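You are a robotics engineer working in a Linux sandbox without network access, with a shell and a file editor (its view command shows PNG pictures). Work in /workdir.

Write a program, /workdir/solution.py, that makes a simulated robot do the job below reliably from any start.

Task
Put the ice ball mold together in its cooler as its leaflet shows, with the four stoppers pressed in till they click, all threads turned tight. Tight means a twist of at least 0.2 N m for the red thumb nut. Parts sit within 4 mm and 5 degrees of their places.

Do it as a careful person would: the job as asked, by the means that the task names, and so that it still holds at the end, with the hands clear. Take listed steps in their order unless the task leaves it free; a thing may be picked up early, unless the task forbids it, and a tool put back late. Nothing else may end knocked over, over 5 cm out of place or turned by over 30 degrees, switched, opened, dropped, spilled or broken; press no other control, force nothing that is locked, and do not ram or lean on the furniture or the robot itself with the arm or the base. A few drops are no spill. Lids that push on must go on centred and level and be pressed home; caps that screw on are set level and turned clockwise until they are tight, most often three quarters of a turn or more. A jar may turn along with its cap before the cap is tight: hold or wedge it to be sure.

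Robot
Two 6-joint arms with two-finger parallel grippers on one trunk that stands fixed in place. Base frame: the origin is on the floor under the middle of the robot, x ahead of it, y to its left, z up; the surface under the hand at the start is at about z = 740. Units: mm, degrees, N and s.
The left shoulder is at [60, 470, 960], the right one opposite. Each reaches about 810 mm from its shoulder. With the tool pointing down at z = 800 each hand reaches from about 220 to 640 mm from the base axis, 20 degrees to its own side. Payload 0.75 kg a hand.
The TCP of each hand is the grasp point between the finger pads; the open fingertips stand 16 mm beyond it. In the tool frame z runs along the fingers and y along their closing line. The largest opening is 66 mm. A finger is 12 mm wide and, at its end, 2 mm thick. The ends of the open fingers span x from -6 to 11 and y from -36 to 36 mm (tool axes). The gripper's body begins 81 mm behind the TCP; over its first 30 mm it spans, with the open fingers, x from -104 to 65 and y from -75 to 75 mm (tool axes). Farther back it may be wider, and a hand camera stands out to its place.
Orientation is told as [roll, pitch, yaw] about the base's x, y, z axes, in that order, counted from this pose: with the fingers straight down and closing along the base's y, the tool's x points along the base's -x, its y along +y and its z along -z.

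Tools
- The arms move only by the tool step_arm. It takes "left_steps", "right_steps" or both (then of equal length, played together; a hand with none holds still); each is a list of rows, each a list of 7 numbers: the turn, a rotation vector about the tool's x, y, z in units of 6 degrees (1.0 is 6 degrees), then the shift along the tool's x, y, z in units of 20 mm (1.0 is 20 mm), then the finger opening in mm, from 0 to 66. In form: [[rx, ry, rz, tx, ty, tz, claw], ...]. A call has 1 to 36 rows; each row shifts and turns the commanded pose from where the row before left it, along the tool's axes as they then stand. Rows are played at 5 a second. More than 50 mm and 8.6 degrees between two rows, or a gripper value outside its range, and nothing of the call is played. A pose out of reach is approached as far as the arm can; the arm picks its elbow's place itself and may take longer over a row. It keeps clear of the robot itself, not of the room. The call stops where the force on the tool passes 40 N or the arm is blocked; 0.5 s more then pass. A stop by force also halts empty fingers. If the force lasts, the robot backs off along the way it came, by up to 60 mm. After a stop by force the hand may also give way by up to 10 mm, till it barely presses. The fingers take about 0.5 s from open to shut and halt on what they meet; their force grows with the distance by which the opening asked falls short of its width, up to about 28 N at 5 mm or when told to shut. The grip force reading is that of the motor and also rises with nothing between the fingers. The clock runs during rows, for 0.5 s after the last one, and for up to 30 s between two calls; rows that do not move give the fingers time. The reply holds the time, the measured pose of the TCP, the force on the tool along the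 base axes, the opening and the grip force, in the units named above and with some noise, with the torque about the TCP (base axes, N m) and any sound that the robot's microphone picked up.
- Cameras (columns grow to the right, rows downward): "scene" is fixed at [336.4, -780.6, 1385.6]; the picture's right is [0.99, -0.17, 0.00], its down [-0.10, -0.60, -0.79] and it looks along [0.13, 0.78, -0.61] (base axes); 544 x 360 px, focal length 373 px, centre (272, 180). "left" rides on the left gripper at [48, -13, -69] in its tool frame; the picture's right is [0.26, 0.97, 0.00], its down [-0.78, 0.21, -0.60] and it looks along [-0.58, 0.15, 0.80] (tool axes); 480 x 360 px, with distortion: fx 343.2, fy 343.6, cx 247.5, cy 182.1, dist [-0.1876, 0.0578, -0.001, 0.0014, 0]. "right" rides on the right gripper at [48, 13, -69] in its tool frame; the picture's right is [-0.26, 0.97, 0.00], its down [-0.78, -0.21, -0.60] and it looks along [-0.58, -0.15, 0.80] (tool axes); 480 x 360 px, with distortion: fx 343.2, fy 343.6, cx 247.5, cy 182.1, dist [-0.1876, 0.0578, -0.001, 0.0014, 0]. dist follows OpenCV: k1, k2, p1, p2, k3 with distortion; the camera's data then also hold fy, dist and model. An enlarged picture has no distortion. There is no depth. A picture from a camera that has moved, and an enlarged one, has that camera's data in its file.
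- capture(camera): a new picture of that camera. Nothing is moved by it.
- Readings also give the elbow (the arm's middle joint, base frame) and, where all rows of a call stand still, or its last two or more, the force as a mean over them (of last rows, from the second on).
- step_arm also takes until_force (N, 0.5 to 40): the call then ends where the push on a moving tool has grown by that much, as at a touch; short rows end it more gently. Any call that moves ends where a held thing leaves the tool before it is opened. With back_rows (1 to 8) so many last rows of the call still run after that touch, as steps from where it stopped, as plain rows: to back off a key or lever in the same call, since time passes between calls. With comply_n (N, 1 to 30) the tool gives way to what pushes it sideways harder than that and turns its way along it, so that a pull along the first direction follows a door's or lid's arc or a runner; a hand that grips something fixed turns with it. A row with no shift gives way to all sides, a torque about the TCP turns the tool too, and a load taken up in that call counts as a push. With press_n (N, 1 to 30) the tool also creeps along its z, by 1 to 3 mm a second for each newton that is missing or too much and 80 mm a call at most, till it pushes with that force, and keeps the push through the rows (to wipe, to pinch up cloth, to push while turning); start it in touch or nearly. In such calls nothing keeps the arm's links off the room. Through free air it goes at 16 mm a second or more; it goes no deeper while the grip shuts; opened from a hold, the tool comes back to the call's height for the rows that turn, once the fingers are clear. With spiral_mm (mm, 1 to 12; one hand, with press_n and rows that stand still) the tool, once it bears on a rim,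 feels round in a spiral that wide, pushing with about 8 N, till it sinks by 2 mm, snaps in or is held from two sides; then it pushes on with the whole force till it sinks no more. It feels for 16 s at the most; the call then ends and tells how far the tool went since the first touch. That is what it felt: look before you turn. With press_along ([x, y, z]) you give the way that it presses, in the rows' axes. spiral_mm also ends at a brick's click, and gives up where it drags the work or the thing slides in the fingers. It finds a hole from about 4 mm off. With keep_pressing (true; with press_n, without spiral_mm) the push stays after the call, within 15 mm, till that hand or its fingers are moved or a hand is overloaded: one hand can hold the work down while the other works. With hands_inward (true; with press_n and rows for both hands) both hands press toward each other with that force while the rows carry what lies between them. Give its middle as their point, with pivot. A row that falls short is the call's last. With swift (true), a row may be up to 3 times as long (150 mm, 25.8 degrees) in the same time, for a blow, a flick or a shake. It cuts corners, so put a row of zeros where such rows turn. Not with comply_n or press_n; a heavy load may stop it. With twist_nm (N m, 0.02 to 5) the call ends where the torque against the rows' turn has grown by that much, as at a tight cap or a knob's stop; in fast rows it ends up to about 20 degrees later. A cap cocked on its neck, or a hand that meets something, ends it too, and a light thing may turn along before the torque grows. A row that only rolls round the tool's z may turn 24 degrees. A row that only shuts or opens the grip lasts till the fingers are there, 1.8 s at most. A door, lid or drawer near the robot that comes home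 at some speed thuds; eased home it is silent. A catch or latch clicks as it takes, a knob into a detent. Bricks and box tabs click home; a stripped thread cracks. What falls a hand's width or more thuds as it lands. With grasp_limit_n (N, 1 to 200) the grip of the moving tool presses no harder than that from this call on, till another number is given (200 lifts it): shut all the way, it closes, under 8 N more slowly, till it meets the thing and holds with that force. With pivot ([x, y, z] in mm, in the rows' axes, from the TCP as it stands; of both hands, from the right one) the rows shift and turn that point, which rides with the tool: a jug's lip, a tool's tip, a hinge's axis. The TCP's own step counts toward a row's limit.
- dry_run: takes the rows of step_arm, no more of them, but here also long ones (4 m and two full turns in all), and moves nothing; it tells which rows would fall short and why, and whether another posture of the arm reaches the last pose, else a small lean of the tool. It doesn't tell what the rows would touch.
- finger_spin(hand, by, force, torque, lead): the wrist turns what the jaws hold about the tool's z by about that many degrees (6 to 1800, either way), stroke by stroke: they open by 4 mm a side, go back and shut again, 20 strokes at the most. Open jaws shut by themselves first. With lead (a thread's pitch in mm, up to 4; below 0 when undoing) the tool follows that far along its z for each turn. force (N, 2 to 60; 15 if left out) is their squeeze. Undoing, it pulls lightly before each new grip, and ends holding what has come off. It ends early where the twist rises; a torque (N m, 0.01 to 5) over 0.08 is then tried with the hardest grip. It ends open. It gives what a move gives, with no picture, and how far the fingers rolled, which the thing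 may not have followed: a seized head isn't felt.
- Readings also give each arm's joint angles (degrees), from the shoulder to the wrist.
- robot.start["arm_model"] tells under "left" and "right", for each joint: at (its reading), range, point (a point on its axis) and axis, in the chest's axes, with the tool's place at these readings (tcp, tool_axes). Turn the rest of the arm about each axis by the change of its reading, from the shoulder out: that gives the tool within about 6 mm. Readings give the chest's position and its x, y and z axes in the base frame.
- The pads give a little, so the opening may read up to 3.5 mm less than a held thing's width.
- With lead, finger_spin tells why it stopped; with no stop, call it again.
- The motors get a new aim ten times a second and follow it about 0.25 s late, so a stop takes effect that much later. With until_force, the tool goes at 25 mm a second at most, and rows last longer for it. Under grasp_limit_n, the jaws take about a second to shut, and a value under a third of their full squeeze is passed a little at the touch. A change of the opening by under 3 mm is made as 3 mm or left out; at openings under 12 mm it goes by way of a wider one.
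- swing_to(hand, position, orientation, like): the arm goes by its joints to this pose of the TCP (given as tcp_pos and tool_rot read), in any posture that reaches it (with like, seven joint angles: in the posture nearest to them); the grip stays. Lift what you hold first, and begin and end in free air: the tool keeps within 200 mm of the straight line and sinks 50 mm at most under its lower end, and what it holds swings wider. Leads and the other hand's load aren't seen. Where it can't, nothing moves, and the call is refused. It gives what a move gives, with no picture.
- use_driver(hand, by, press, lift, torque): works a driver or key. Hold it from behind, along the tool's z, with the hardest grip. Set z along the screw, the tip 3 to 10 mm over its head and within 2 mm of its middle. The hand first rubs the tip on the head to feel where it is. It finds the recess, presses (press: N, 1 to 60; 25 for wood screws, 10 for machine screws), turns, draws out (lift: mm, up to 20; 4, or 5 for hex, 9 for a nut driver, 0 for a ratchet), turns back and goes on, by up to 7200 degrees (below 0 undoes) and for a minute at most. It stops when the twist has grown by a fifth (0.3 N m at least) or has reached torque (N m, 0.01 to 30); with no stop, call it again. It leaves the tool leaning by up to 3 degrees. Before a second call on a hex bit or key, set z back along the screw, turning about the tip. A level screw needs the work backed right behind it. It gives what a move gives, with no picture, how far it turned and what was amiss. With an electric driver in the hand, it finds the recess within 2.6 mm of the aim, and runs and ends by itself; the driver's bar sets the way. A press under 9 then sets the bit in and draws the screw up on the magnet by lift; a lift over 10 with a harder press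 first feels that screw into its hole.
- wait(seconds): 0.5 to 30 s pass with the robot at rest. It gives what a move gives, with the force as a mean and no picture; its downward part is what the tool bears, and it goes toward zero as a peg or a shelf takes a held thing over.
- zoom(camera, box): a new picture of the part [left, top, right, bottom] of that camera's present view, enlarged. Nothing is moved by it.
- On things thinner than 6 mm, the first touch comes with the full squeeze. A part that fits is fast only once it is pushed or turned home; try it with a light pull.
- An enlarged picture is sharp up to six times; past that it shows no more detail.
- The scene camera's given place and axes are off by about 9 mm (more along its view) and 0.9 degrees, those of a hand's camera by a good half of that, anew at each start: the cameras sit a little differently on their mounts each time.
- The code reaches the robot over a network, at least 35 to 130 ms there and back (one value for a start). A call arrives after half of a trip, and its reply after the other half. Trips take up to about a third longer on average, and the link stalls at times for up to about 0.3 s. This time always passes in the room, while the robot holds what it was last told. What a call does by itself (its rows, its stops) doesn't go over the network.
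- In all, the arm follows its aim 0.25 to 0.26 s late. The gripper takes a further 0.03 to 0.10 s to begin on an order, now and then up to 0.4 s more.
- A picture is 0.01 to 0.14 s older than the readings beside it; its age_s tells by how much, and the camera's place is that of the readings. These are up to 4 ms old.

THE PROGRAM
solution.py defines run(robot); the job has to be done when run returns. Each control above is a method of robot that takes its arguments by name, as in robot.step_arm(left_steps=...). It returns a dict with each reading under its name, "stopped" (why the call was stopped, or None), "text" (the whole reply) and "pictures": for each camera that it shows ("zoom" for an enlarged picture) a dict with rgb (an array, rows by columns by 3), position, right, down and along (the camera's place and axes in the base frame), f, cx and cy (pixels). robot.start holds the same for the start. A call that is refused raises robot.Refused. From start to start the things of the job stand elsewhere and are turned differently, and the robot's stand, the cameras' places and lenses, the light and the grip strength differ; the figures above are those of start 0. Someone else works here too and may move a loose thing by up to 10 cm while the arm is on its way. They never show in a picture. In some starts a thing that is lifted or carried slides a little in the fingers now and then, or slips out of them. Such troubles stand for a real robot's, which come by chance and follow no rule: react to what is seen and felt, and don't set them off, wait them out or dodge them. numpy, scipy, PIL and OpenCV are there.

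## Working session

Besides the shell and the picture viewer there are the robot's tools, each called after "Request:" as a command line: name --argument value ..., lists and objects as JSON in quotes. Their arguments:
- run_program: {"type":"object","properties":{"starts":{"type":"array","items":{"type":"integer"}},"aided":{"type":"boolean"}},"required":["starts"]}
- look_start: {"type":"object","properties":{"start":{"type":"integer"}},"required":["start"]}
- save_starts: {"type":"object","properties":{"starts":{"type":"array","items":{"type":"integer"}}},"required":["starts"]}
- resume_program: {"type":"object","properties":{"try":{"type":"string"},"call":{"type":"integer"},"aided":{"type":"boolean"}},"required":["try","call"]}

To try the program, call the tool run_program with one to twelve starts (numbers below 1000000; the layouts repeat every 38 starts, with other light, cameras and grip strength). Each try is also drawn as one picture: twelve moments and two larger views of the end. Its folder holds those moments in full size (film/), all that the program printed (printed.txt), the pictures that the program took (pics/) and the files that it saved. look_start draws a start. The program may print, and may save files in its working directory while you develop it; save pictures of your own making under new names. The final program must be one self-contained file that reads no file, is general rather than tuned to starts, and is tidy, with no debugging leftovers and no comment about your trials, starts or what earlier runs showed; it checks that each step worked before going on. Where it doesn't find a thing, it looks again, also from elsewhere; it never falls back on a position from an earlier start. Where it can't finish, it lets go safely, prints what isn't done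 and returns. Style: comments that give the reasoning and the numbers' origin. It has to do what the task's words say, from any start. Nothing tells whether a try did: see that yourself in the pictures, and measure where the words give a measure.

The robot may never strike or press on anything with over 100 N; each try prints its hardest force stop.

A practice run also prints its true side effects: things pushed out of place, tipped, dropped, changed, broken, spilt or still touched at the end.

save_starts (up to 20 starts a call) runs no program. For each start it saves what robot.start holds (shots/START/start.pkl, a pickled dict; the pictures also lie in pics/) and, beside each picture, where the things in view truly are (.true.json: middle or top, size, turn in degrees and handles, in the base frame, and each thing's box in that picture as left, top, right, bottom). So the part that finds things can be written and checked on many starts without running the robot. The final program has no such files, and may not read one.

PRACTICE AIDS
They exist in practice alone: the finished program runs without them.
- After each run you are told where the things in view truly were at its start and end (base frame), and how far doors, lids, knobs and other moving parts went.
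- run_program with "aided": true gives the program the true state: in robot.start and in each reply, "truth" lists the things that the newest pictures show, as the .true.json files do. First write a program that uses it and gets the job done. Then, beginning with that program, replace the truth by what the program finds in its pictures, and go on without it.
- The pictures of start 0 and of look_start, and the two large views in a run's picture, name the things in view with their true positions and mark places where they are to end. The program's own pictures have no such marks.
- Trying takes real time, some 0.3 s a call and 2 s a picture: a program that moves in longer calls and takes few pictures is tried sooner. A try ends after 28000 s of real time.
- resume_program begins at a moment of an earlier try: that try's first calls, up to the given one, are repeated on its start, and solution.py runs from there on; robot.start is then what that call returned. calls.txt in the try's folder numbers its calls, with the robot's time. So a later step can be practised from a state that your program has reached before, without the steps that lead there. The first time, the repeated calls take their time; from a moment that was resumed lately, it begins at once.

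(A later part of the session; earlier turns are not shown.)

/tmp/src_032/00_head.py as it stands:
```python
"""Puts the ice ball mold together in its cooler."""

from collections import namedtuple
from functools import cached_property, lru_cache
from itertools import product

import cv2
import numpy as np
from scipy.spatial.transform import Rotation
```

View /workdir/runs/033_start13/film.png

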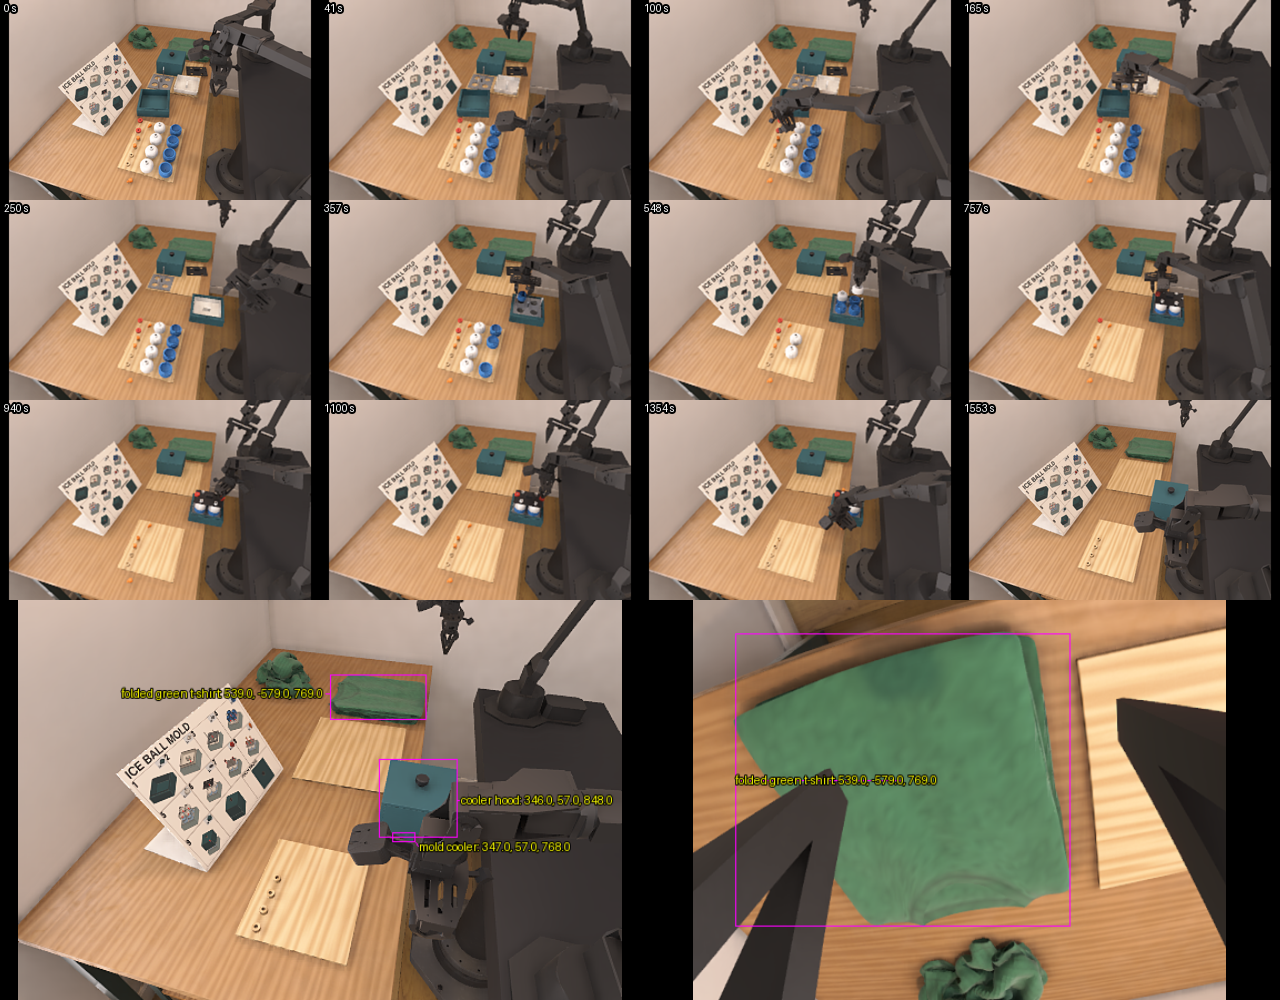

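```bash
cd /workdir/dev; wc -l src/*.py; cat build.sh; cat xc.py; cat src/00_head.py src/10_geom.py src/20_kin.py
```

```text
    11 src/00_head.py
    94 src/10_geom.py
    62 src/20_kin.py
   133 src/30_shape.py
   133 src/35_kinds.py
   307 src/40_view.py
   420 src/50_world.py
   282 src/60_arm.py
   189 src/70_survey.py
   208 src/80_plan.py
   175 src/85_handle.py
   132 src/87_fasten.py
   222 src/90_job.py
  2368 total
# usage: build.sh [experiment.py]; dev solution.py is a stub that imports dev/lib.py
cd /workdir/dev; cat src/*.py dbg.py shim.py $1 > lib.py
printf 'import sys\nsys.path.insert(0,"/workdir/dev")\nfrom lib import run\n' > ../solution.py
class Stop(Exception): pass
def checkpoint(job,k,name=''):
    os.makedirs('ck',exist_ok=True); pickle.dump((job,k),open('ck/%04d.pkl'%REC.n,'wb')); say('== checkpoint',REC.n,k,name)
def revive(f):
    job,k=pickle.load(open(f,'rb'))
    for a in job.arms: a.robot=REC
    if job.seats:
        new=leaflet(job.seats[0].thing)
        for a,b in zip(new,job.seats): a.thing=b.thing
        job.seats=new
    job.team()
    return job,k
def run(robot):
    global REC
    REC=Rec(robot); k=0; t0=time.time()
    if robot.start['t']>1:
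        f=open('/workdir/dev/resume.txt').read().strip(); job,k=revive(f); REC.n=int(f[-8:-4])
    else: job=Job(REC)
    try:
        for i,(name,action,subject) in enumerate(job.steps()):
            if i>=k:
                checkpoint(job,i,name)
                if i>=LAST: raise Stop()
                job.attempt(action,subject); after(job,i)
        print('DONE')
        for a in job.arms: a.park()
    except (Stop,Setback) as e: print(repr(e),name)
    except Exception: say(traceback.format_exc()); print('CRASH',name)
    say('cpu',time.process_time(),'real',time.time()-t0); dump(job.world)
def after(job,i): pass
LAST=99
"""Puts the ice ball mold together in its cooler."""

from collections import namedtuple
from contextlib import suppress
from functools import cached_property, lru_cache
from itertools import product

import cv2
import numpy as np
from scipy.spatial.transform import Rotation

# ----------------------------------------------------------------------------
# Poses. All are 4x4 matrices; lengths are in mm and angles in degrees.
# ----------------------------------------------------------------------------

RAD = np.pi / 180
UP = np.array([0.0, 0.0, 1.0])
norm = np.linalg.norm


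def pose(position=(0, 0, 0), rotvec=(0, 0, 0)):
    T = np.eye(4)
    T[:3, :3] = cv2.Rodrigues(np.asarray(rotvec, float) * RAD)[0]
    T[:3, 3] = position
    return T


def frame(x, y, z, origin=(0, 0, 0)):
    T = np.eye(4)
    T[:3] = np.column_stack([x, y, z, origin])
    return T


def rot_x(angle):
    return pose(rotvec=(angle, 0, 0))


def rot_y(angle):
    return pose(rotvec=(0, angle, 0))


def rot_z(angle):
    return pose(rotvec=(0, 0, angle))


def inv(T):
    out = np.eye(4)
    out[:3, :3] = T[:3, :3].T
    out[:3, 3] = -T[:3, :3].T @ T[:3, 3]
    return out


def apply(T, points):
    return np.asarray(points, float) @ T[:3, :3].T + T[:3, 3]


def rotvec_of(T):
    return Rotation.from_matrix(T[:3, :3]).as_rotvec() / RAD


def nudged(T, step):
    """T shifted by step[:3] and turned about its own origin by step[3:], in outer axes."""
    out = pose(rotvec=step[3:]) @ T
    out[:3, 3] = T[:3, 3] + step[:3]
    return out


def difference(A, B):
    """The step for which nudged(B, step) is A."""
    return np.concatenate([A[:3, 3] - B[:3, 3], rotvec_of(A @ inv(B))])


def carried(offset):
    """The matrix that retells a small step about one point as the step of a point at offset."""
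    out = np.eye(6)
    out[:3, 3:] = np.cross(np.eye(3), offset).T * RAD
    return out


def turned(T):
    """The matrix that retells a small step in T's axes in the outer axes."""
    return np.kron(np.eye(2), T[:3, :3])


def raised(T, height):
    return pose((0, 0, height)) @ T


def unit(v):
    return v / np.maximum(norm(v, axis=-1, keepdims=True), 1e-9)


def wrap(angle, period=360.0):
    return (angle + period / 2) % period - period / 2


def heading(v):
    return np.arctan2(v[1], v[0]) / RAD


def lean_of(T):
    """The angle between a pose's z axis and the vertical."""
    return np.arccos(np.clip(T[2, 2], -1, 1)) / RAD


# ----------------------------------------------------------------------------
# The arm. Lengths and ranges are those of robot.start["arm_model"]; the left
# arm's waist and roll joints count the other way round.
# ----------------------------------------------------------------------------

SIDE = {"left": 1, "right": -1}
SHOULDER = {hand: np.array([60.0, 470.0 * s, 960.0]) for hand, s in SIDE.items()}
UPPER_ARM, ELBOW_CRANK, FOREARM, WRIST_TO_TCP = 305.85, 11.23, 300.0, 199.8
JOINT_LOW = np.array([-175.0, -104.0, 2.0, -175.0, -105.0, -175.0])
JOINT_HIGH = np.array([175.0, 70.0, 178.0, 175.0, 126.0, 175.0])
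JOINT_AXIS = (2, 1, 1, 0, 1, 0)
FINGERS_DOWN = rot_y(180)
LINKS = (np.eye(4), rot_y(ELBOW_CRANK - 90), pose((UPPER_ARM, 0, 0), (0, -ELBOW_CRANK, 0)),
         pose((FOREARM, 0, 0)), np.eye(4), np.eye(4))
FLANGE = pose((WRIST_TO_TCP, 0, 0), (0, 90, 0))


def forward(hand, q):
    """The tool's pose and its Jacobian (mm and degrees for each degree of a joint)."""
    T = pose(SHOULDER[hand])
    axes, points = np.zeros((6, 3)), np.zeros((6, 3))
    for j, (link, axis) in enumerate(zip(LINKS, JOINT_AXIS)):
        T = T @ link @ pose(rotvec=np.eye(3)[axis] * q[j])
        axes[j], points[j] = T[:3, axis], T[:3, 3]
    T = T @ FLANGE
    return T, np.vstack([np.cross(axes, T[:3, 3] - points).T * RAD, axes.T])


def weight_torques(q, T, J):
    """N m about each joint, with the arm's mass lumped at the elbow, the wrist and the TCP."""
    elbow = UPPER_ARM * np.sin((q[1] + ELBOW_CRANK) * RAD) * np.eye(6)[1]
    wrist = -(carried(-WRIST_TO_TCP * T[:3, 2]) @ J)[2] / RAD
    return 9.81e-3 * (0.8 * elbow + 0.82 * wrist - 0.36 * J[2] / RAD)


def wrist_of(hand, T):
    """From the shoulder to the point where the three wrist axes meet."""
    return T[:3, 3] - WRIST_TO_TCP * T[:3, 2] - SHOULDER[hand]


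def inverse(hand, T):
    """Joint angles with the elbow up and the wrist bent down; a stretched arm if too far."""
    w = wrist_of(hand, T)
    d = min(norm(w), UPPER_ARM + FOREARM - 1e-6)
    bend = np.arccos((d * d - UPPER_ARM ** 2 - FOREARM ** 2) / (2 * UPPER_ARM * FOREARM))
    rise = np.arctan2(w[2], norm(w[:2])) + np.arcsin(FOREARM * np.sin(bend) / d)
    q = [heading(w), 90 - rise / RAD - ELBOW_CRANK, bend / RAD + ELBOW_CRANK]
    W = inv(rot_z(q[0]) @ rot_y(q[1] + q[2] - 90)) @ T @ inv(FLANGE)
    return np.array(q + [np.arctan2(W[1, 0], -W[2, 0]) / RAD,
                         np.arccos(np.clip(W[0, 0], -1, 1)) / RAD,
                         np.arctan2(W[0, 1], W[0, 2]) / RAD])


def tool_pose(position, azimuth, lean=0.0, roll=0.0):
    """Fingers down, their tips leaning toward the azimuth, then rolled about their own axis."""
    return pose(position) @ rot_z(azimuth) @ rot_y(-lean) @ FINGERS_DOWN @ rot_z(roll)


def bearing(hand, position):
    return heading(np.asarray(position)[:2] - SHOULDER[hand][:2])
```

```bash
cd /workdir/dev; cat src/30_shape.py src/35_kinds.py
```

```text
# ----------------------------------------------------------------------------
# Solid models. Every part is a few profiles swept round a circle or a
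# rectangle, and is the same when mirrored in x or in y.
# ----------------------------------------------------------------------------


class Sweep:
    """A profile of (radius, height) corners, given anticlockwise round the material.

    With `longer` it is swept round a rectangle whose half sides are radius + longer and
    radius. The profile's two ends make no edges. A bore takes material away instead.
    """

    CELL, MARGIN = 0.25, 20.0

    def __init__(self, profile, longer=None, at=(0, 0), bore=False):
        self.profile = np.array(profile, float)
        self.longer, self.at, self.bore = longer, np.array(at, float), bore
        size = ((self.profile.max(0) + 2 * self.MARGIN) / self.CELL).astype(int)
        corners = np.round((self.profile + self.MARGIN) / self.CELL).astype(np.int32)
        corners[self.profile[:, 0] == 0, 0] = 0
        inside = cv2.fillPoly(np.zeros(size[::-1], np.uint8), [corners], 1)
        self.field = self.CELL * (cv2.distanceTransform(1 - inside, cv2.DIST_L2, 5)
                                  - cv2.distanceTransform(inside, cv2.DIST_L2, 5))

    def radius_of(self, points):
        x, y = np.abs(points[..., 0]) - self.at[0], np.abs(points[..., 1]) - self.at[1]
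        return np.sqrt(x * x + y * y) if self.longer is None else np.maximum(x - self.longer, y)

    def distance(self, points):
        r = self.radius_of(points)
        if self.bore:
            return self.profile[1, 0] - r
        rows, cols = self.field.shape
        col = np.clip((r + self.MARGIN) / self.CELL + 0.5, 0, cols - 1)
        row = np.clip((points[..., 2] + self.MARGIN) / self.CELL + 0.5, 0, rows - 1)
        return self.field[row.astype(int), col.astype(int)]

    def outline(self, radius):
        """Points round the sweep at one radius, their outward directions and their spacing."""
        if self.longer is None:
            angle = np.arange(72) * 5 * RAD
            out = np.column_stack([np.cos(angle), np.sin(angle), 0 * angle])
            return radius * out, out, radius * 5 * RAD
        half = np.array([radius + self.longer, radius, 0])
        points, outs = [], []
        for out in np.array([(1, 0, 0), (0, 1, 0), (-1, 0, 0), (0, -1, 0)], float):
            along = np.cross(UP, out)
            n = int(max(abs(along @ half) - 2.5, 0) / 1.5)
            points += [out * half + along * 1.5 * k for k in range(-n, n + 1)]
            outs += [out] * (2 * n + 1)
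        return np.array(points), np.array(outs), 1.5

    def edges(self):
        """Rows of point, direction, the normals of the two faces that meet there, and length."""
        def rows(point, direction, one, other, length):
            columns = np.broadcast_arrays(point, direction, one, other)
            return np.column_stack(list(columns) + [np.full(len(columns[0]), length)])

        found = []
        slope = unit(np.diff(self.profile, axis=0))
        for k, (radius, height) in enumerate(self.profile[1:-1]):
            points, out, spacing = self.outline(radius)
            one, other = (out * dz - UP * dr for dr, dz in slope[k:k + 2])
            found.append(rows(points + UP * height, np.cross(UP, out), one, other, spacing))
        sides = 72 if self.longer is None else 4
        angle = np.arange(sides) * 2 * np.pi / sides
        out = np.column_stack([np.cos(angle), np.sin(angle), 0 * angle])
        nxt = np.roll(out, -1, axis=0)
        corner = unit(out + nxt) if self.longer is None else out + nxt
        for a, b, (dr, dz) in zip(self.profile, self.profile[1:], slope):
            n = int(norm(b - a) / 1.5) if abs(dz) > 0.2 else 0
            for k in range(n):
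                radius, height = a + (b - a) * (k + 0.5) / n
                points = corner * (radius + np.array([self.longer or 0, 0, 0])) + UP * height
                found.append(rows(points, unit(corner * dr + UP * dz), out * dz - UP * dr,
                                  nxt * dz - UP * dr, norm(b - a) / n))
        found = np.vstack(found)
        places = sorted({(sx * self.at[0], sy * self.at[1]) for sx in (1, -1) for sy in (1, -1)})
        return np.vstack([found + np.r_[place, np.zeros(11)] for place in places])


class Shape:
    """A part's solid: its distance field, and its edges as a camera sees them.

    A soft part in a grip is narrower along its y, by the factor `squash`.
    """

    def __init__(self, *sweeps, squash=1.0):
        self.sweeps, self.scale = sweeps, np.array([1, squash, 1])
        edges = np.vstack([sweep.edges() for sweep in sweeps])
        point, direction, one, other = np.split(edges[:, :12], 4, axis=1)
        self.point, self.direction = point * self.scale, unit(direction * self.scale)
        self.one, self.other = unit(one / self.scale), unit(other / self.scale)
        self.length = edges[:, 12]
        self.outward = unit(self.one + self.other)
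        self.sharp = np.sum(self.one * self.other, axis=1) < 0.8
        self.height = self.point[:, 2].max()
        self.bounds = np.array([self.point.min(axis=0) - 1, self.point.max(axis=0) + 1])
        self.middle = UP * self.height / 2
        self.reach = norm(self.point - self.middle, axis=1).max()

    def distance(self, points):
        """Signed distance of points from the solid, true up to about 20 mm."""
        d, points = np.full(points.shape[:-1], np.inf), points / self.scale
        for sweep in self.sweeps:
            d = (np.maximum if sweep.bore else np.minimum)(d, sweep.distance(points))
        return d

    def hides(self, points, eye, margin=0.0):
        """Which points have this solid between them and the eye, by marching along the rays."""
        ray = unit(eye - points) + 1e-9
        walls = (self.bounds[:, None] - points) / ray
        begin = np.maximum(walls.min(axis=0).max(axis=1), 0)
        end = walls.max(axis=0).min(axis=1)
        near = np.flatnonzero(end > begin)
        hidden = np.zeros(len(points), bool)
        if len(near):
            counts = ((end - begin)[near] / 1.2).astype(int) + 1
            which = np.repeat(near, counts)
            steps = 1.2 * (np.arange(len(which)) - np.repeat(np.cumsum(counts) - counts, counts))
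            marched = points[which] + ray[which] * (begin[which] + steps)[:, None]
            hidden[which[self.distance(marched) < margin]] = True
        return hidden

    def facing(self, eye):
        """Edges that show from the eye unless something hides them, and which are outlines."""
        one = np.sum((eye - self.point) * self.one, axis=1) > 0
        other = np.sum((eye - self.point) * self.other, axis=1) > 0
        index = np.flatnonzero((one != other) | (one & other & self.sharp))
        return index, (one != other)[index]


# ----------------------------------------------------------------------------
# The kit. Sizes were measured in the cameras' pictures. A part's origin is the
# middle of its underside, and its x axis runs along its tab or through its rods.
# ----------------------------------------------------------------------------

TABLE, BOARD, TRUNK_FRONT, TABLE_FRONT = 740.0, 8.0, 130.0, 245.0
MOLD_AT, ROD_AT = (34.0, 34.0), (61.0, 0.0)


class Kind:
    """A sort of thing. It looks the same after a turn by `period`, which is 0 if it is round.

    `rests` are the ways to lay it down, best first: its tilt and its origin's height.
    """

    def __init__(self, name, colour, period, *sweeps, rests=((0, 0),)):
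        self.name, self.colour, self.period, self.rests = name, colour, period, rests
        self.shape = Shape(*sweeps)
        self.body = sweeps[0]
        radii, heights = self.body.profile.T
        self.radius = radii.max()
        self.levels = heights[radii == self.radius]

    def __repr__(self):
        return self.name


def block(radius, bottom, top, longer=None, at=(0, 0)):
    return Sweep([(0, bottom), (radius, bottom), (radius, top), (0, top)], longer, at)


def bore(radius, top, at):
    return Sweep([(radius + 1, top), (radius, top), (radius, 0), (radius + 1, 0)], None, at, True)


COOLER = Kind("cooler", "teal", 90,
              Sweep([(0, 0), (85, 0), (85, 48), (75.3, 48), (75.3, 56), (72.3, 56), (72.3, 10),
                     (0, 10)], 0))
PAN = Kind("water pan", "white", 180,
           Sweep([(0, 0), (67.7, 0), (70, 1), (71, 3.3), (71, 30), (69, 30), (69, 3), (0, 3)], 0),
           block(5.6, 3, 28.4, 14))
CARRIER = Kind("carrier", "grey", 180,
               block(71, 0, 6, 0), bore(18.6, 6, MOLD_AT),
               Sweep([(0, 6), (7, 6), (7, 39), (6, 40), (0, 40)]),
               Sweep([(0, 6), (3, 6), (3, 81), (2, 82), (0, 82)], at=ROD_AT))
CUP = Kind("cup", "blue", 0,
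           Sweep([(0, 0), (18, 0), (18, 5), (28, 5), (28, 29), (24.4, 29), (23.6, 36), (21.4, 36),
                  (20, 28), (15, 21), (8, 16), (0, 14.5)]),
           rests=((0, 0), (90, 28)))
DOME = Kind("dome", "white", 0,
            Sweep([(0, 0), (28, 0), (28, 18.3), (26, 23), (23.4, 28), (18.8, 31), (8, 31), (8, 44),
                   (7, 45), (5, 45), (4.1, 44), (4.1, 30)]),
            rests=((0, 0), (90, 28)))
PLATE = Kind("clamp plate", "black", 180,
             block(50, 0, 5.4, 20), bore(9.2, 5.4, MOLD_AT), bore(4, 5.4, ROD_AT),
             block(5.7, 5.4, 25, 11.3))
NUT = Kind("thumb nut", "red", 0,
           Sweep([(3.3, 0), (7.3, 0), (7.3, 5.7), (13, 5.7), (13, 15.3), (3.3, 15.3), (3.3, 0.1)]),
           rests=((0, 0), (90, 13)))
STOPPER = Kind("stopper", "orange", 0,
               Sweep([(0, 0), (3.1, 0), (3.9, 0.8), (3.9, 9), (6.5, 9), (8, 10.5), (8, 21.5),
                      (6.5, 23), (0, 23)]),
               rests=((90, 8), (0, 0)))
HOOD = Kind("hood", "teal", 90,
            Sweep([(0, 86), (76, 86), (76, 0), (85, 0), (85, 95.2), (0, 95.2)], 0),
            Sweep([(0, 95.2), (8.6, 95.2), (8.6, 104), (15.7, 106), (15.7, 118), (13.7, 120),
                   (0, 120)]))
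SMALL_BOARD = Kind("small board", "wood", 180, block(120, 0, BOARD, 15))
LARGE_BOARD = Kind("large board", "wood", 180, block(160, 0, BOARD, 20))
SOCKET = Kind("socket", "wood", 0, Sweep([(0, 0), (9, 0), (9, 10), (4.5, 10), (4.5, 2), (0, 2)]))
BOARDS = (SMALL_BOARD, LARGE_BOARD)
LARGE_PARTS, MOLD_HALVES, SMALL_PARTS = (COOLER, HOOD, PAN, CARRIER, PLATE), (CUP, DOME), (NUT, STOPPER)
PARTS = LARGE_PARTS + MOLD_HALVES + SMALL_PARTS
KIT = {COOLER: 1, PAN: 1, CARRIER: 1, PLATE: 1, HOOD: 1, CUP: 4, DOME: 4, NUT: 2, STOPPER: 4,
       SMALL_BOARD: 1, LARGE_BOARD: 1, SOCKET: 4}


# ----------------------------------------------------------------------------
# The gripper, in tool axes. The fingers are wedges whose tips toe in a little.
# ----------------------------------------------------------------------------

FINGERTIP, WIDE_OPEN = 16.0, 66.0
PADS = np.array([3.0, 0.0, 11.0])


def finger_point(gap, side, back, across, out):
    """`back` mm behind the tip; `across` runs from 0 to 1 along x, `out` from pad to back."""
    x = (1 - across) * (-1.1 - 0.355 * back) + across * (8.8 + 0.2 * back)
    y = gap / 2 + (1 - out) * 0.1 * back + out * (2 + 0.435 * back)
    return np.array([x, side * y, FINGERTIP - back])


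def box_skin(*spans):
    """Points about 12 mm apart on a box."""
    grid = np.array(list(product(*(np.linspace(a, b, int((b - a) / 12) + 2) for a, b in spans))))
    return grid[((grid == grid.min(0)) | (grid == grid.max(0))).any(axis=1)]


@lru_cache(maxsize=None)
def finger_skin(gap, side):
    rim = [(a, o) for a in np.linspace(0, 1, 5) for o in (0, 1)] + [(0, 0.5), (1, 0.5)]
    return np.array([finger_point(gap, side, back, across, out) for across, out in rim
                     for back in (0, 3, 6, 10, 15, 20, 26, 33, 41, 50, 60, 70, 82)])


# The fingers' rail, a bracket behind it, the hand's camera and the wrist, each 5 mm oversize.
HAND_BODY = (box_skin((-33, 41), (-80, 80), (-106, -76)), box_skin((-117, -20), (-27, 27), (-150, -90)),
             box_skin((25, 70), (-35, 35), (-105, -55)), box_skin((-35, 35), (-40, 40), (-230, -106)))


class FingerEdges:
    """The edges that outline both fingertips in the hand's own camera; used like a Shape."""

    middle = UP * FINGERTIP

    def __init__(self, gap):
        ends = [((2, 0, 0), (26, 0, 0), (-1, 0, 0)), ((2, 1, 1), (26, 1, 1), (1, 1, 0)),
                ((0, 0.15, 0), (0, 0.85, 0), (0, -1, 0))]
        rows = []
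        for side, (a, b, out) in product((1, -1), ends):
            a, b = finger_point(gap, side, *a), finger_point(gap, side, *b)
            rows += [np.r_[point, unit(b - a), np.multiply(out, (1, side, 1))]
                     for point in np.linspace(a, b, int(norm(b - a)))]
        self.point, self.direction, self.outward = np.split(np.array(rows), 3, axis=1)
        self.length = np.ones(len(rows))

    def facing(self, eye):
        return np.arange(len(self.point)), self.length > 0

    def hides(self, points, eye):
        return np.zeros(len(points), bool)
```

```bash
cd /workdir/dev; cat src/40_view.py
```

```text
# ----------------------------------------------------------------------------
# Pictures. Colour tells roughly where a thing is; its edges tell exactly.
# ----------------------------------------------------------------------------


def ramp(value, none, full):
    return np.clip((value - none) / (full - none), 0, 1)


class View:
    """One picture without distortion. Points are given in the camera's axes."""

    def __init__(self, picture):
        self.f = picture["f"]
        self.centre = np.array([picture["cx"], picture["cy"]]) - 0.5
        self.image = cv2.GaussianBlur(np.asarray(picture["rgb"], np.float32), (0, 0), 0.7)
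        self.size = np.array(self.image.shape[1::-1])
        self.clear = np.zeros(self.image.shape[:2], np.uint8)
        self.clear[4:-4, 4:-4] = 1
        self.clear[max(int(self.centre[1] + 0.44 * self.f), 0):] = 0   # the camera's own housing

    def project(self, points):
        return self.f * points[..., :2] / np.maximum(points[..., 2:], 1.0) + self.centre

    def blank(self, layer, points, margin):
        """Clears what a convex body hides in a layer, and `margin` pixels round it."""
        points = points[points[:, 2] > 5]
        if len(points) > 2:
            hull = cv2.convexHull(np.clip(self.project(points), -2e4, 2e4).astype(np.int32))
            cv2.fillConvexPoly(layer, hull, 0)
            cv2.polylines(layer, [hull], True, 0, 2 * int(margin) + 1)

    @staticmethod
    def sample(layer, pixels, how=cv2.INTER_LINEAR):
        grid = np.clip(pixels, -2e4, 2e4).astype(np.float32)
        if grid.ndim == 3:
            return cv2.remap(layer, grid, None, how, borderMode=cv2.BORDER_REPLICATE)
        return View.sample(layer, grid[None], how)[0] if len(grid) else layer[0, :0]

    @cached_property
    def colours(self):
        """For each colour, how much each pixel looks like it (0 to 1).

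        The limits are log ratios to green, which shade and exposure leave alone. They lie
        midway between the kit's colours and the wood's, which is at about 0.27 and -0.32.
        """
        log = np.log(cv2.GaussianBlur(self.image, (0, 0), 0.7) + 8)
        light, red, blue = log[..., 1], log[..., 0] - log[..., 1], log[..., 2] - log[..., 1]
        warm = red - blue
        wood = (abs(red - 0.27) < 0.2) & (abs(blue + 0.34) < 0.2) & (warm > 0.3) & (light > 4.3)
        enough = wood.mean() > 0.05
        bright = light - (np.median(light[wood]) if enough else 5.0)
        wood_warm = np.clip(np.median(warm[wood]), 0.48, 0.75) if enough else 0.7
        neutral = ramp(warm - wood_warm, -0.22, -0.34) * ramp(red, -0.2, -0.1)
        teal = ramp(red, -0.04, -0.14) * ramp(blue, -0.2, -0.1) * ramp(blue, 0.26, 0.18)
        return {"teal": teal,
                "blue": ramp(red, -0.1, -0.2) * ramp(blue, 0.14, 0.24),
                "red": ramp(red, 0.38, 0.52) * ramp(red + blue, 0.15, 0.35),
                "orange": (ramp(warm + 0.3 * ramp(self.image[..., 0], 235, 252), 0.85, 1.1)
                           * ramp(red + blue, 0.3, 0.1) * ramp(bright + red, -0.9, -0.5)),
                "white": neutral * ramp(bright, -0.3, 0.05),
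                "grey": neutral * ramp(bright, -0.7, -0.4) * ramp(bright, 0.55, 0.25),
                "black": ramp(warm, 0.6, 0.4) * ramp(red, -0.2, -0.1) * ramp(bright, -0.05, -0.35),
                "wood": np.float32((abs(red - 0.22) < 0.24) & (abs(blue + 0.34) < 0.26) & (warm > 0.2))}

    @cached_property
    def grain(self):
        """Edge directions as doubled angles, so that light-to-dark and dark-to-light agree."""
        dx, dy = (cv2.Sobel(self.image, -1, *order) / 8 for order in ((1, 0), (0, 1)))
        xx, yy, xy = (np.einsum("ijk,ijk->ij", a, b) for a, b in ((dx, dx), (dy, dy), (dx, dy)))
        weight = self.clear / (xx + yy + 100)
        return cv2.GaussianBlur(np.dstack([(xx - yy) * weight, 2 * xy * weight]), (0, 0), 2)

    def best_shift(self, pixels, normals, colour, reach):
        """The shift within reach that lays an outline on edges with the colour just inside."""
        keep = np.linspace(0, len(pixels) - 1, min(len(pixels), 80)).astype(int)
        pixels, normals = pixels[keep], normals[keep]
        steps = np.linspace(-reach, reach, 2 * min(int(reach / 2) + 1, 20) + 1)
        shifts = np.dstack(np.meshgrid(steps, steps)).reshape(-1, 2)
        moved = pixels + shifts[:, None]
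        nx, ny = normals.T
        score = np.einsum("ijk,kj->i", self.sample(self.grain, moved), [nx * nx - ny * ny, 2 * nx * ny])
        inside, outside = (self.sample(self.colours[colour], moved + d * normals) for d in (-3, 3))
        score += 0.1 * ((inside - outside) * self.sample(self.clear, moved)).sum(axis=1)
        return shifts[np.argmax(score / len(pixels) - 0.02 * (norm(shifts, axis=1) / reach) ** 2)]

    def edges_across(self, pixels, normals, reach):
        """The four strongest edges within reach along each normal: offsets and weights."""
        steps = np.arange(-reach - 1, reach + 1.01, 0.5)
        lines = pixels[:, None] + steps[:, None] * normals[:, None]
        along = normals[:, None, ::-1] * (1, -1)
        profile = sum(self.sample(self.image, lines + a * along, cv2.INTER_CUBIC)
                      for a in (-1.5, 0, 1.5)) / 3
        slope = norm(profile[:, 2:] - profile[:, :-2], axis=2)
        before, here, after = slope[:, :-2], slope[:, 1:-1], slope[:, 2:]
        peak = (here > before) & (here >= after)
        offset = steps[2:-2] + peak * (before - after) / np.minimum(before - 2 * here + after, -1e-6) / 4
        # A slope of 5 grey levels a pixel is about twice the cameras' grain.
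        weight = peak * here ** 2 / (here ** 2 + 25) * here / (slope.max(1, keepdims=True) + 1e-6)
        best = np.argsort(-weight, axis=1)[:, :4]
        return np.take_along_axis(offset, best, 1), np.take_along_axis(weight, best, 1)


# The part of the table that the hands can get at, as spans of x and y.
WORKSPACE = ((230, 800), (-650, 650))


def likely_places(glance, kind, ground):
    """Poses, best first, where a picture shows a kind's colour in the shape of its footprint.

    The colour is laid onto the levels of the body's bottom and top: only the footprint has it
    on both.
    """
    view, cell = glance.view, 4.0
    xs, ys = (np.arange(low, high, cell) for low, high in WORKSPACE)
    layer = view.clear * (view.colours[kind.colour] - 0.5)
    carved = np.min([view.sample(layer, glance.grid(xs, ys, ground + z)) for z in kind.levels], axis=0)
    yaws = np.arange(0, 180 if kind.body.longer else 90, 6) if kind.period else [0]
    scores = np.array([cv2.filter2D(carved, -1, footprint(kind, yaw, cell),
                                    borderType=cv2.BORDER_CONSTANT) for yaw in yaws])
    best, places = scores.max(axis=0), []
    while best.max() > 0.3 and len(places) < 2 * KIT[kind] + 1:
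        i, j = np.unravel_index(best.argmax(), best.shape)
        places.append(pose((xs[i], ys[j], ground), UP * yaws[scores[:, i, j].argmax()]))
        cv2.circle(best, (int(j), int(i)), int(1.6 * kind.radius / cell), 0, -1)
    return places


def likely_board(glances, kind, near):
    """A board's pose within 60 mm of a point, roughly square to the table.

    It is only a little lighter than the table, so its rim is summed over all pictures.
    """
    cell, half = 2.0, int(kind.shape.reach / 2)
    xs, ys = (centre + cell * np.arange(-half - 30, half + 31) for centre in near[:2])
    total = count = 0.0
    for glance in glances:
        view, pixels = glance.view, glance.grid(xs, ys, TABLE + BOARD)
        bare = cv2.erode(view.sample(view.clear * view.colours["wood"], pixels), np.ones((5, 5)))
        light = np.log(view.sample(view.image, pixels)[..., 1] + 8)
        total, count = total + bare * np.tanh(np.array(np.gradient(light)) / 0.06), count + bare
    slopes, yaws, scores = np.float32(total / (count + 1)), np.arange(80, 100.1, 0.5), []
    x, y = np.mgrid[-half:half + 1, -half:half + 1] * cell
    for yaw in yaws:
        beyond = kind.body.radius_of(apply(rot_z(-yaw), np.dstack([x, y, 0 * x]))) - kind.radius
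        rim = np.float32(np.gradient(ramp(beyond, 1, -1)))
        scores.append(sum(cv2.matchTemplate(a, b, cv2.TM_CCORR) for a, b in zip(slopes, rim)))
    k, i, j = np.unravel_index(np.argmax(scores), np.shape(scores))
    return pose((xs[i + half], ys[j + half], TABLE), UP * yaws[k])


@lru_cache(maxsize=None)
def footprint(kind, yaw, cell):
    """A filter that gives the mean over a footprint less the mean over a band round it."""
    n = int((kind.shape.reach + 16) / cell) if kind.period else int(kind.radius / cell) + 3
    x, y = np.mgrid[-n:n + 1, -n:n + 1] * cell
    points = apply(rot_z(-yaw), np.dstack([x, y, 0 * x]))
    beyond = kind.body.radius_of(points) - kind.radius
    inside, band = beyond <= 0, beyond <= 3 * cell
    for sweep in kind.shape.sweeps:
        if sweep.bore:
            inside &= sweep.distance(points) < 0
    band &= ~inside
    inside &= beyond > -40
    return (inside / inside.sum() - band / band.sum()).astype(np.float32)


class Sighting:
    """A solid's pose before the camera, found by laying its edges on those of the picture.

    `spread` is the covariance of the guess, and `others` are the solids that may hide this
    one. Afterwards `share` is how much of the outline is in view and `extent` the same in
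    pixels, `support` how much of that lies on edges, `fill` how much of it has the colour
    inside, and `information` the inverse covariance that the picture alone gives to `step`,
    the way from the guess to `pose`.
    """

    def __init__(self, view, shape, colour, guess, spread, others=(), within=np.inf,
                 first_reach=12):
        self.view, self.shape, self.colour, self.others = view, shape, colour, others
        self.pose, self.step, self.information = guess, np.zeros(6), np.zeros((6, 6))
        self.extent = self.share = self.support = self.fill = self.surprise = 0.0
        self.searched = False
        if not self._choose_edges():
            return
        pixels, normals, J = self._lay_out()
        reach = 3 * np.sqrt(np.mean(np.sum(J @ spread * J, axis=1)))
        scale = view.f / norm(apply(guess, shape.middle))
        if reach > max(6, 3 * scale):
            self.searched = True
            middle = np.repeat([apply(guess, shape.point[self.index].mean(axis=0))], 2, axis=0)
            M = self._jacobian(middle, np.eye(2))
            gain = spread @ M.T @ np.linalg.inv(M @ spread @ M.T + np.eye(2))
            self.step = gain @ view.best_shift(pixels[self.outline], normals[self.outline],
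                                               colour, min(reach, 90, within * scale))
            reach = 2 * np.sqrt(np.mean(np.sum(J @ (spread - gain @ M @ spread) * J, axis=1)))
        # The models are true to about 0.25 mm, and an edge is found to about 0.6 pixels.
        self.blur = max(0.6, 0.25 * scale)
        stiffness = np.linalg.inv(spread)
        reach = np.clip(reach, 5 * self.blur, max(first_reach, 15 * self.blur))
        for reach in np.geomspace(reach, 3 * self.blur, 2 + int(reach / self.blur / 7)):
            self.pose = nudged(guess, self.step)
            if norm(difference(self.pose, self.chosen_at)) > 3 and not self._choose_edges():
                return
            self._improve(stiffness, reach)
        self.pose = nudged(guess, self.step)
        self.surprise = self.step @ stiffness @ self.step
        self._judge()

    def _choose_edges(self):
        """Spreads points over the edges that are in view; tells whether there are enough."""
        view, shape, T = self.view, self.shape, self.pose
        eye = inv(T)[:3, 3]
        index, outline = shape.facing(eye)
        points = apply(T, shape.point[index])
        sideways = norm(np.cross(shape.direction[index], unit(shape.point[index] - eye)), axis=1)
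        run = np.cumsum(shape.length[index] * sideways * view.f / norm(points, axis=1))
        shown = view.sample(view.clear, view.project(points)) * (points[:, 2] > 20) > 0
        spacing = max(2.5, np.diff(run, prepend=0)[shown].sum() / 250, run[-1] / 800)
        keep = np.flatnonzero(np.diff(run // spacing, prepend=0))
        keep = keep[~shape.hides(shape.point[index[keep]] + 0.5 * shape.outward[index[keep]], eye)]
        whole = outline[keep].sum()
        keep = keep[shown[keep]]
        for other, back in self.others:
            if len(keep):
                keep = keep[~other.hides(apply(back, points[keep] - 2 * unit(points[keep])), back[:3, 3])]
        self.index, self.outline, self.spacing, self.chosen_at = index[keep], outline[keep], spacing, T
        self.share = self.outline.sum() / whole if self.outline.sum() >= 10 else 0.0
        self.extent = self.share * whole * spacing
        return self.share > 0

    def _jacobian(self, points, normals):
        """How far each point's picture moves along its normal for a step of the pose."""
        slant = -np.sum(normals * points[:, :2], axis=1) / points[:, 2]
        shift = self.view.f / points[:, 2:] * np.column_stack([normals, slant])
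        return np.hstack([shift, np.cross(points - self.pose[:3, 3], shift) * RAD])

    def _lay_out(self):
        points = apply(self.pose, self.shape.point[self.index])
        pixels = self.view.project(points)
        along, out = (self.view.project(points + 0.1 * way[self.index] @ self.pose[:3, :3].T) - pixels
                      for way in (self.shape.direction, self.shape.outward))
        normals = unit(along)[:, ::-1] * (1, -1)
        normals[np.sum(normals * out, axis=1) < 0] *= -1
        return pixels, normals, self._jacobian(points, normals)

    def _improve(self, stiffness, reach):
        """Least squares in which each point's pull is shared out among the edges near it."""
        pixels, normals, J = self._lay_out()
        offsets, weights = self.view.edges_across(pixels, normals, reach)
        if reach > 4 * self.blur:
            inside = pixels[:, None] + (offsets[..., None] - 2.5) * normals[:, None]
            coloured = self.view.sample(self.view.colours[self.colour], inside)
            weights *= np.where(self.outline[:, None], 0.3 + 0.7 * coloured, 0.4)
        else:
            # Where the model's edges run close together, a picture's edge is the nearer one's.
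            apart = pixels - pixels[:, None]
            across = np.einsum("ijk,ik->ij", apart, normals)
            beside = ((np.square(apart).sum(axis=2) - across ** 2 < (0.7 * self.spacing) ** 2)
                      & (abs(normals @ normals.T) > 0.9))
            for side in (1, -1):
                nearest = np.where(beside & (side * across > 0.8), side * across, 99).min(axis=1)
                weights *= ramp(nearest[:, None] / 2 - side * offsets, -0.3, 0.3)
        offsets += (J @ self.step)[:, None]
        for width in np.geomspace(reach / 2, max(reach / 5, self.blur), 6):
            miss = offsets - (J @ self.step)[:, None]
            pull = weights * np.exp(-0.5 * (miss / width) ** 2)
            # Neighbouring points err together, so about four of them count as one.
            pull /= (pull.sum(axis=1, keepdims=True) + 0.1) * 4 * width * self.blur
            self.information = J.T @ (J * pull.sum(axis=1, keepdims=True))
            self.step = self.step + np.linalg.solve(
                self.information + stiffness, J.T @ (pull * miss).sum(axis=1) - stiffness @ self.step)

    def _judge(self):
        view = self.view
        pixels, normals, _ = self._lay_out()
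        offsets, weights = view.edges_across(pixels, normals, 3 * self.blur)
        self.match = (weights * np.exp(-0.5 * (offsets / (1.5 * self.blur)) ** 2)).max(axis=1)
        # An outline that has the thing itself behind it may not show at all.
        eye = inv(self.pose)[:3, 3]
        beside = (self.shape.point + self.shape.outward)[self.index]
        backed = self.shape.hides(beside + 200 * unit(beside - eye), eye)
        counts = self.outline * np.where(backed, 0.1, 1)
        self.support = np.average(self.match, weights=counts)
        inside = pixels - (2 + self.blur) * normals
        self.fill = np.average(view.sample(view.colours[self.colour], inside), weights=counts)

    @property
    def convincing(self):
        return self.support + self.fill / 2 > 1.05 and self.fill > 0.35 and self.surprise < 25

    def merit(self):
        """How much edge and colour this pose explains, to compare it with others of the same solid."""
        if not self.share:
            return -np.inf
        view = self.view
        corners = view.project(apply(self.pose, self.shape.point[::7]))
        low, high = corners.min(axis=0), corners.max(axis=0)
        pixels = low + (high - low) * (np.mgrid[:24, :24].reshape(2, -1).T + 0.5) / 24
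        far = 2000 * np.column_stack([(pixels - view.centre) / view.f, np.ones(len(pixels))])
        back = inv(self.pose)
        pixels = pixels[self.shape.hides(apply(back, far), back[:3, 3])]
        area = np.sum((2 * view.sample(view.colours[self.colour], pixels) - 1)
                      * view.sample(view.clear, pixels)) * np.prod(high - low) / 24 ** 2
        return np.sum(self.match - 0.4) * self.spacing + 8 * np.sqrt(max(area, 0))
```

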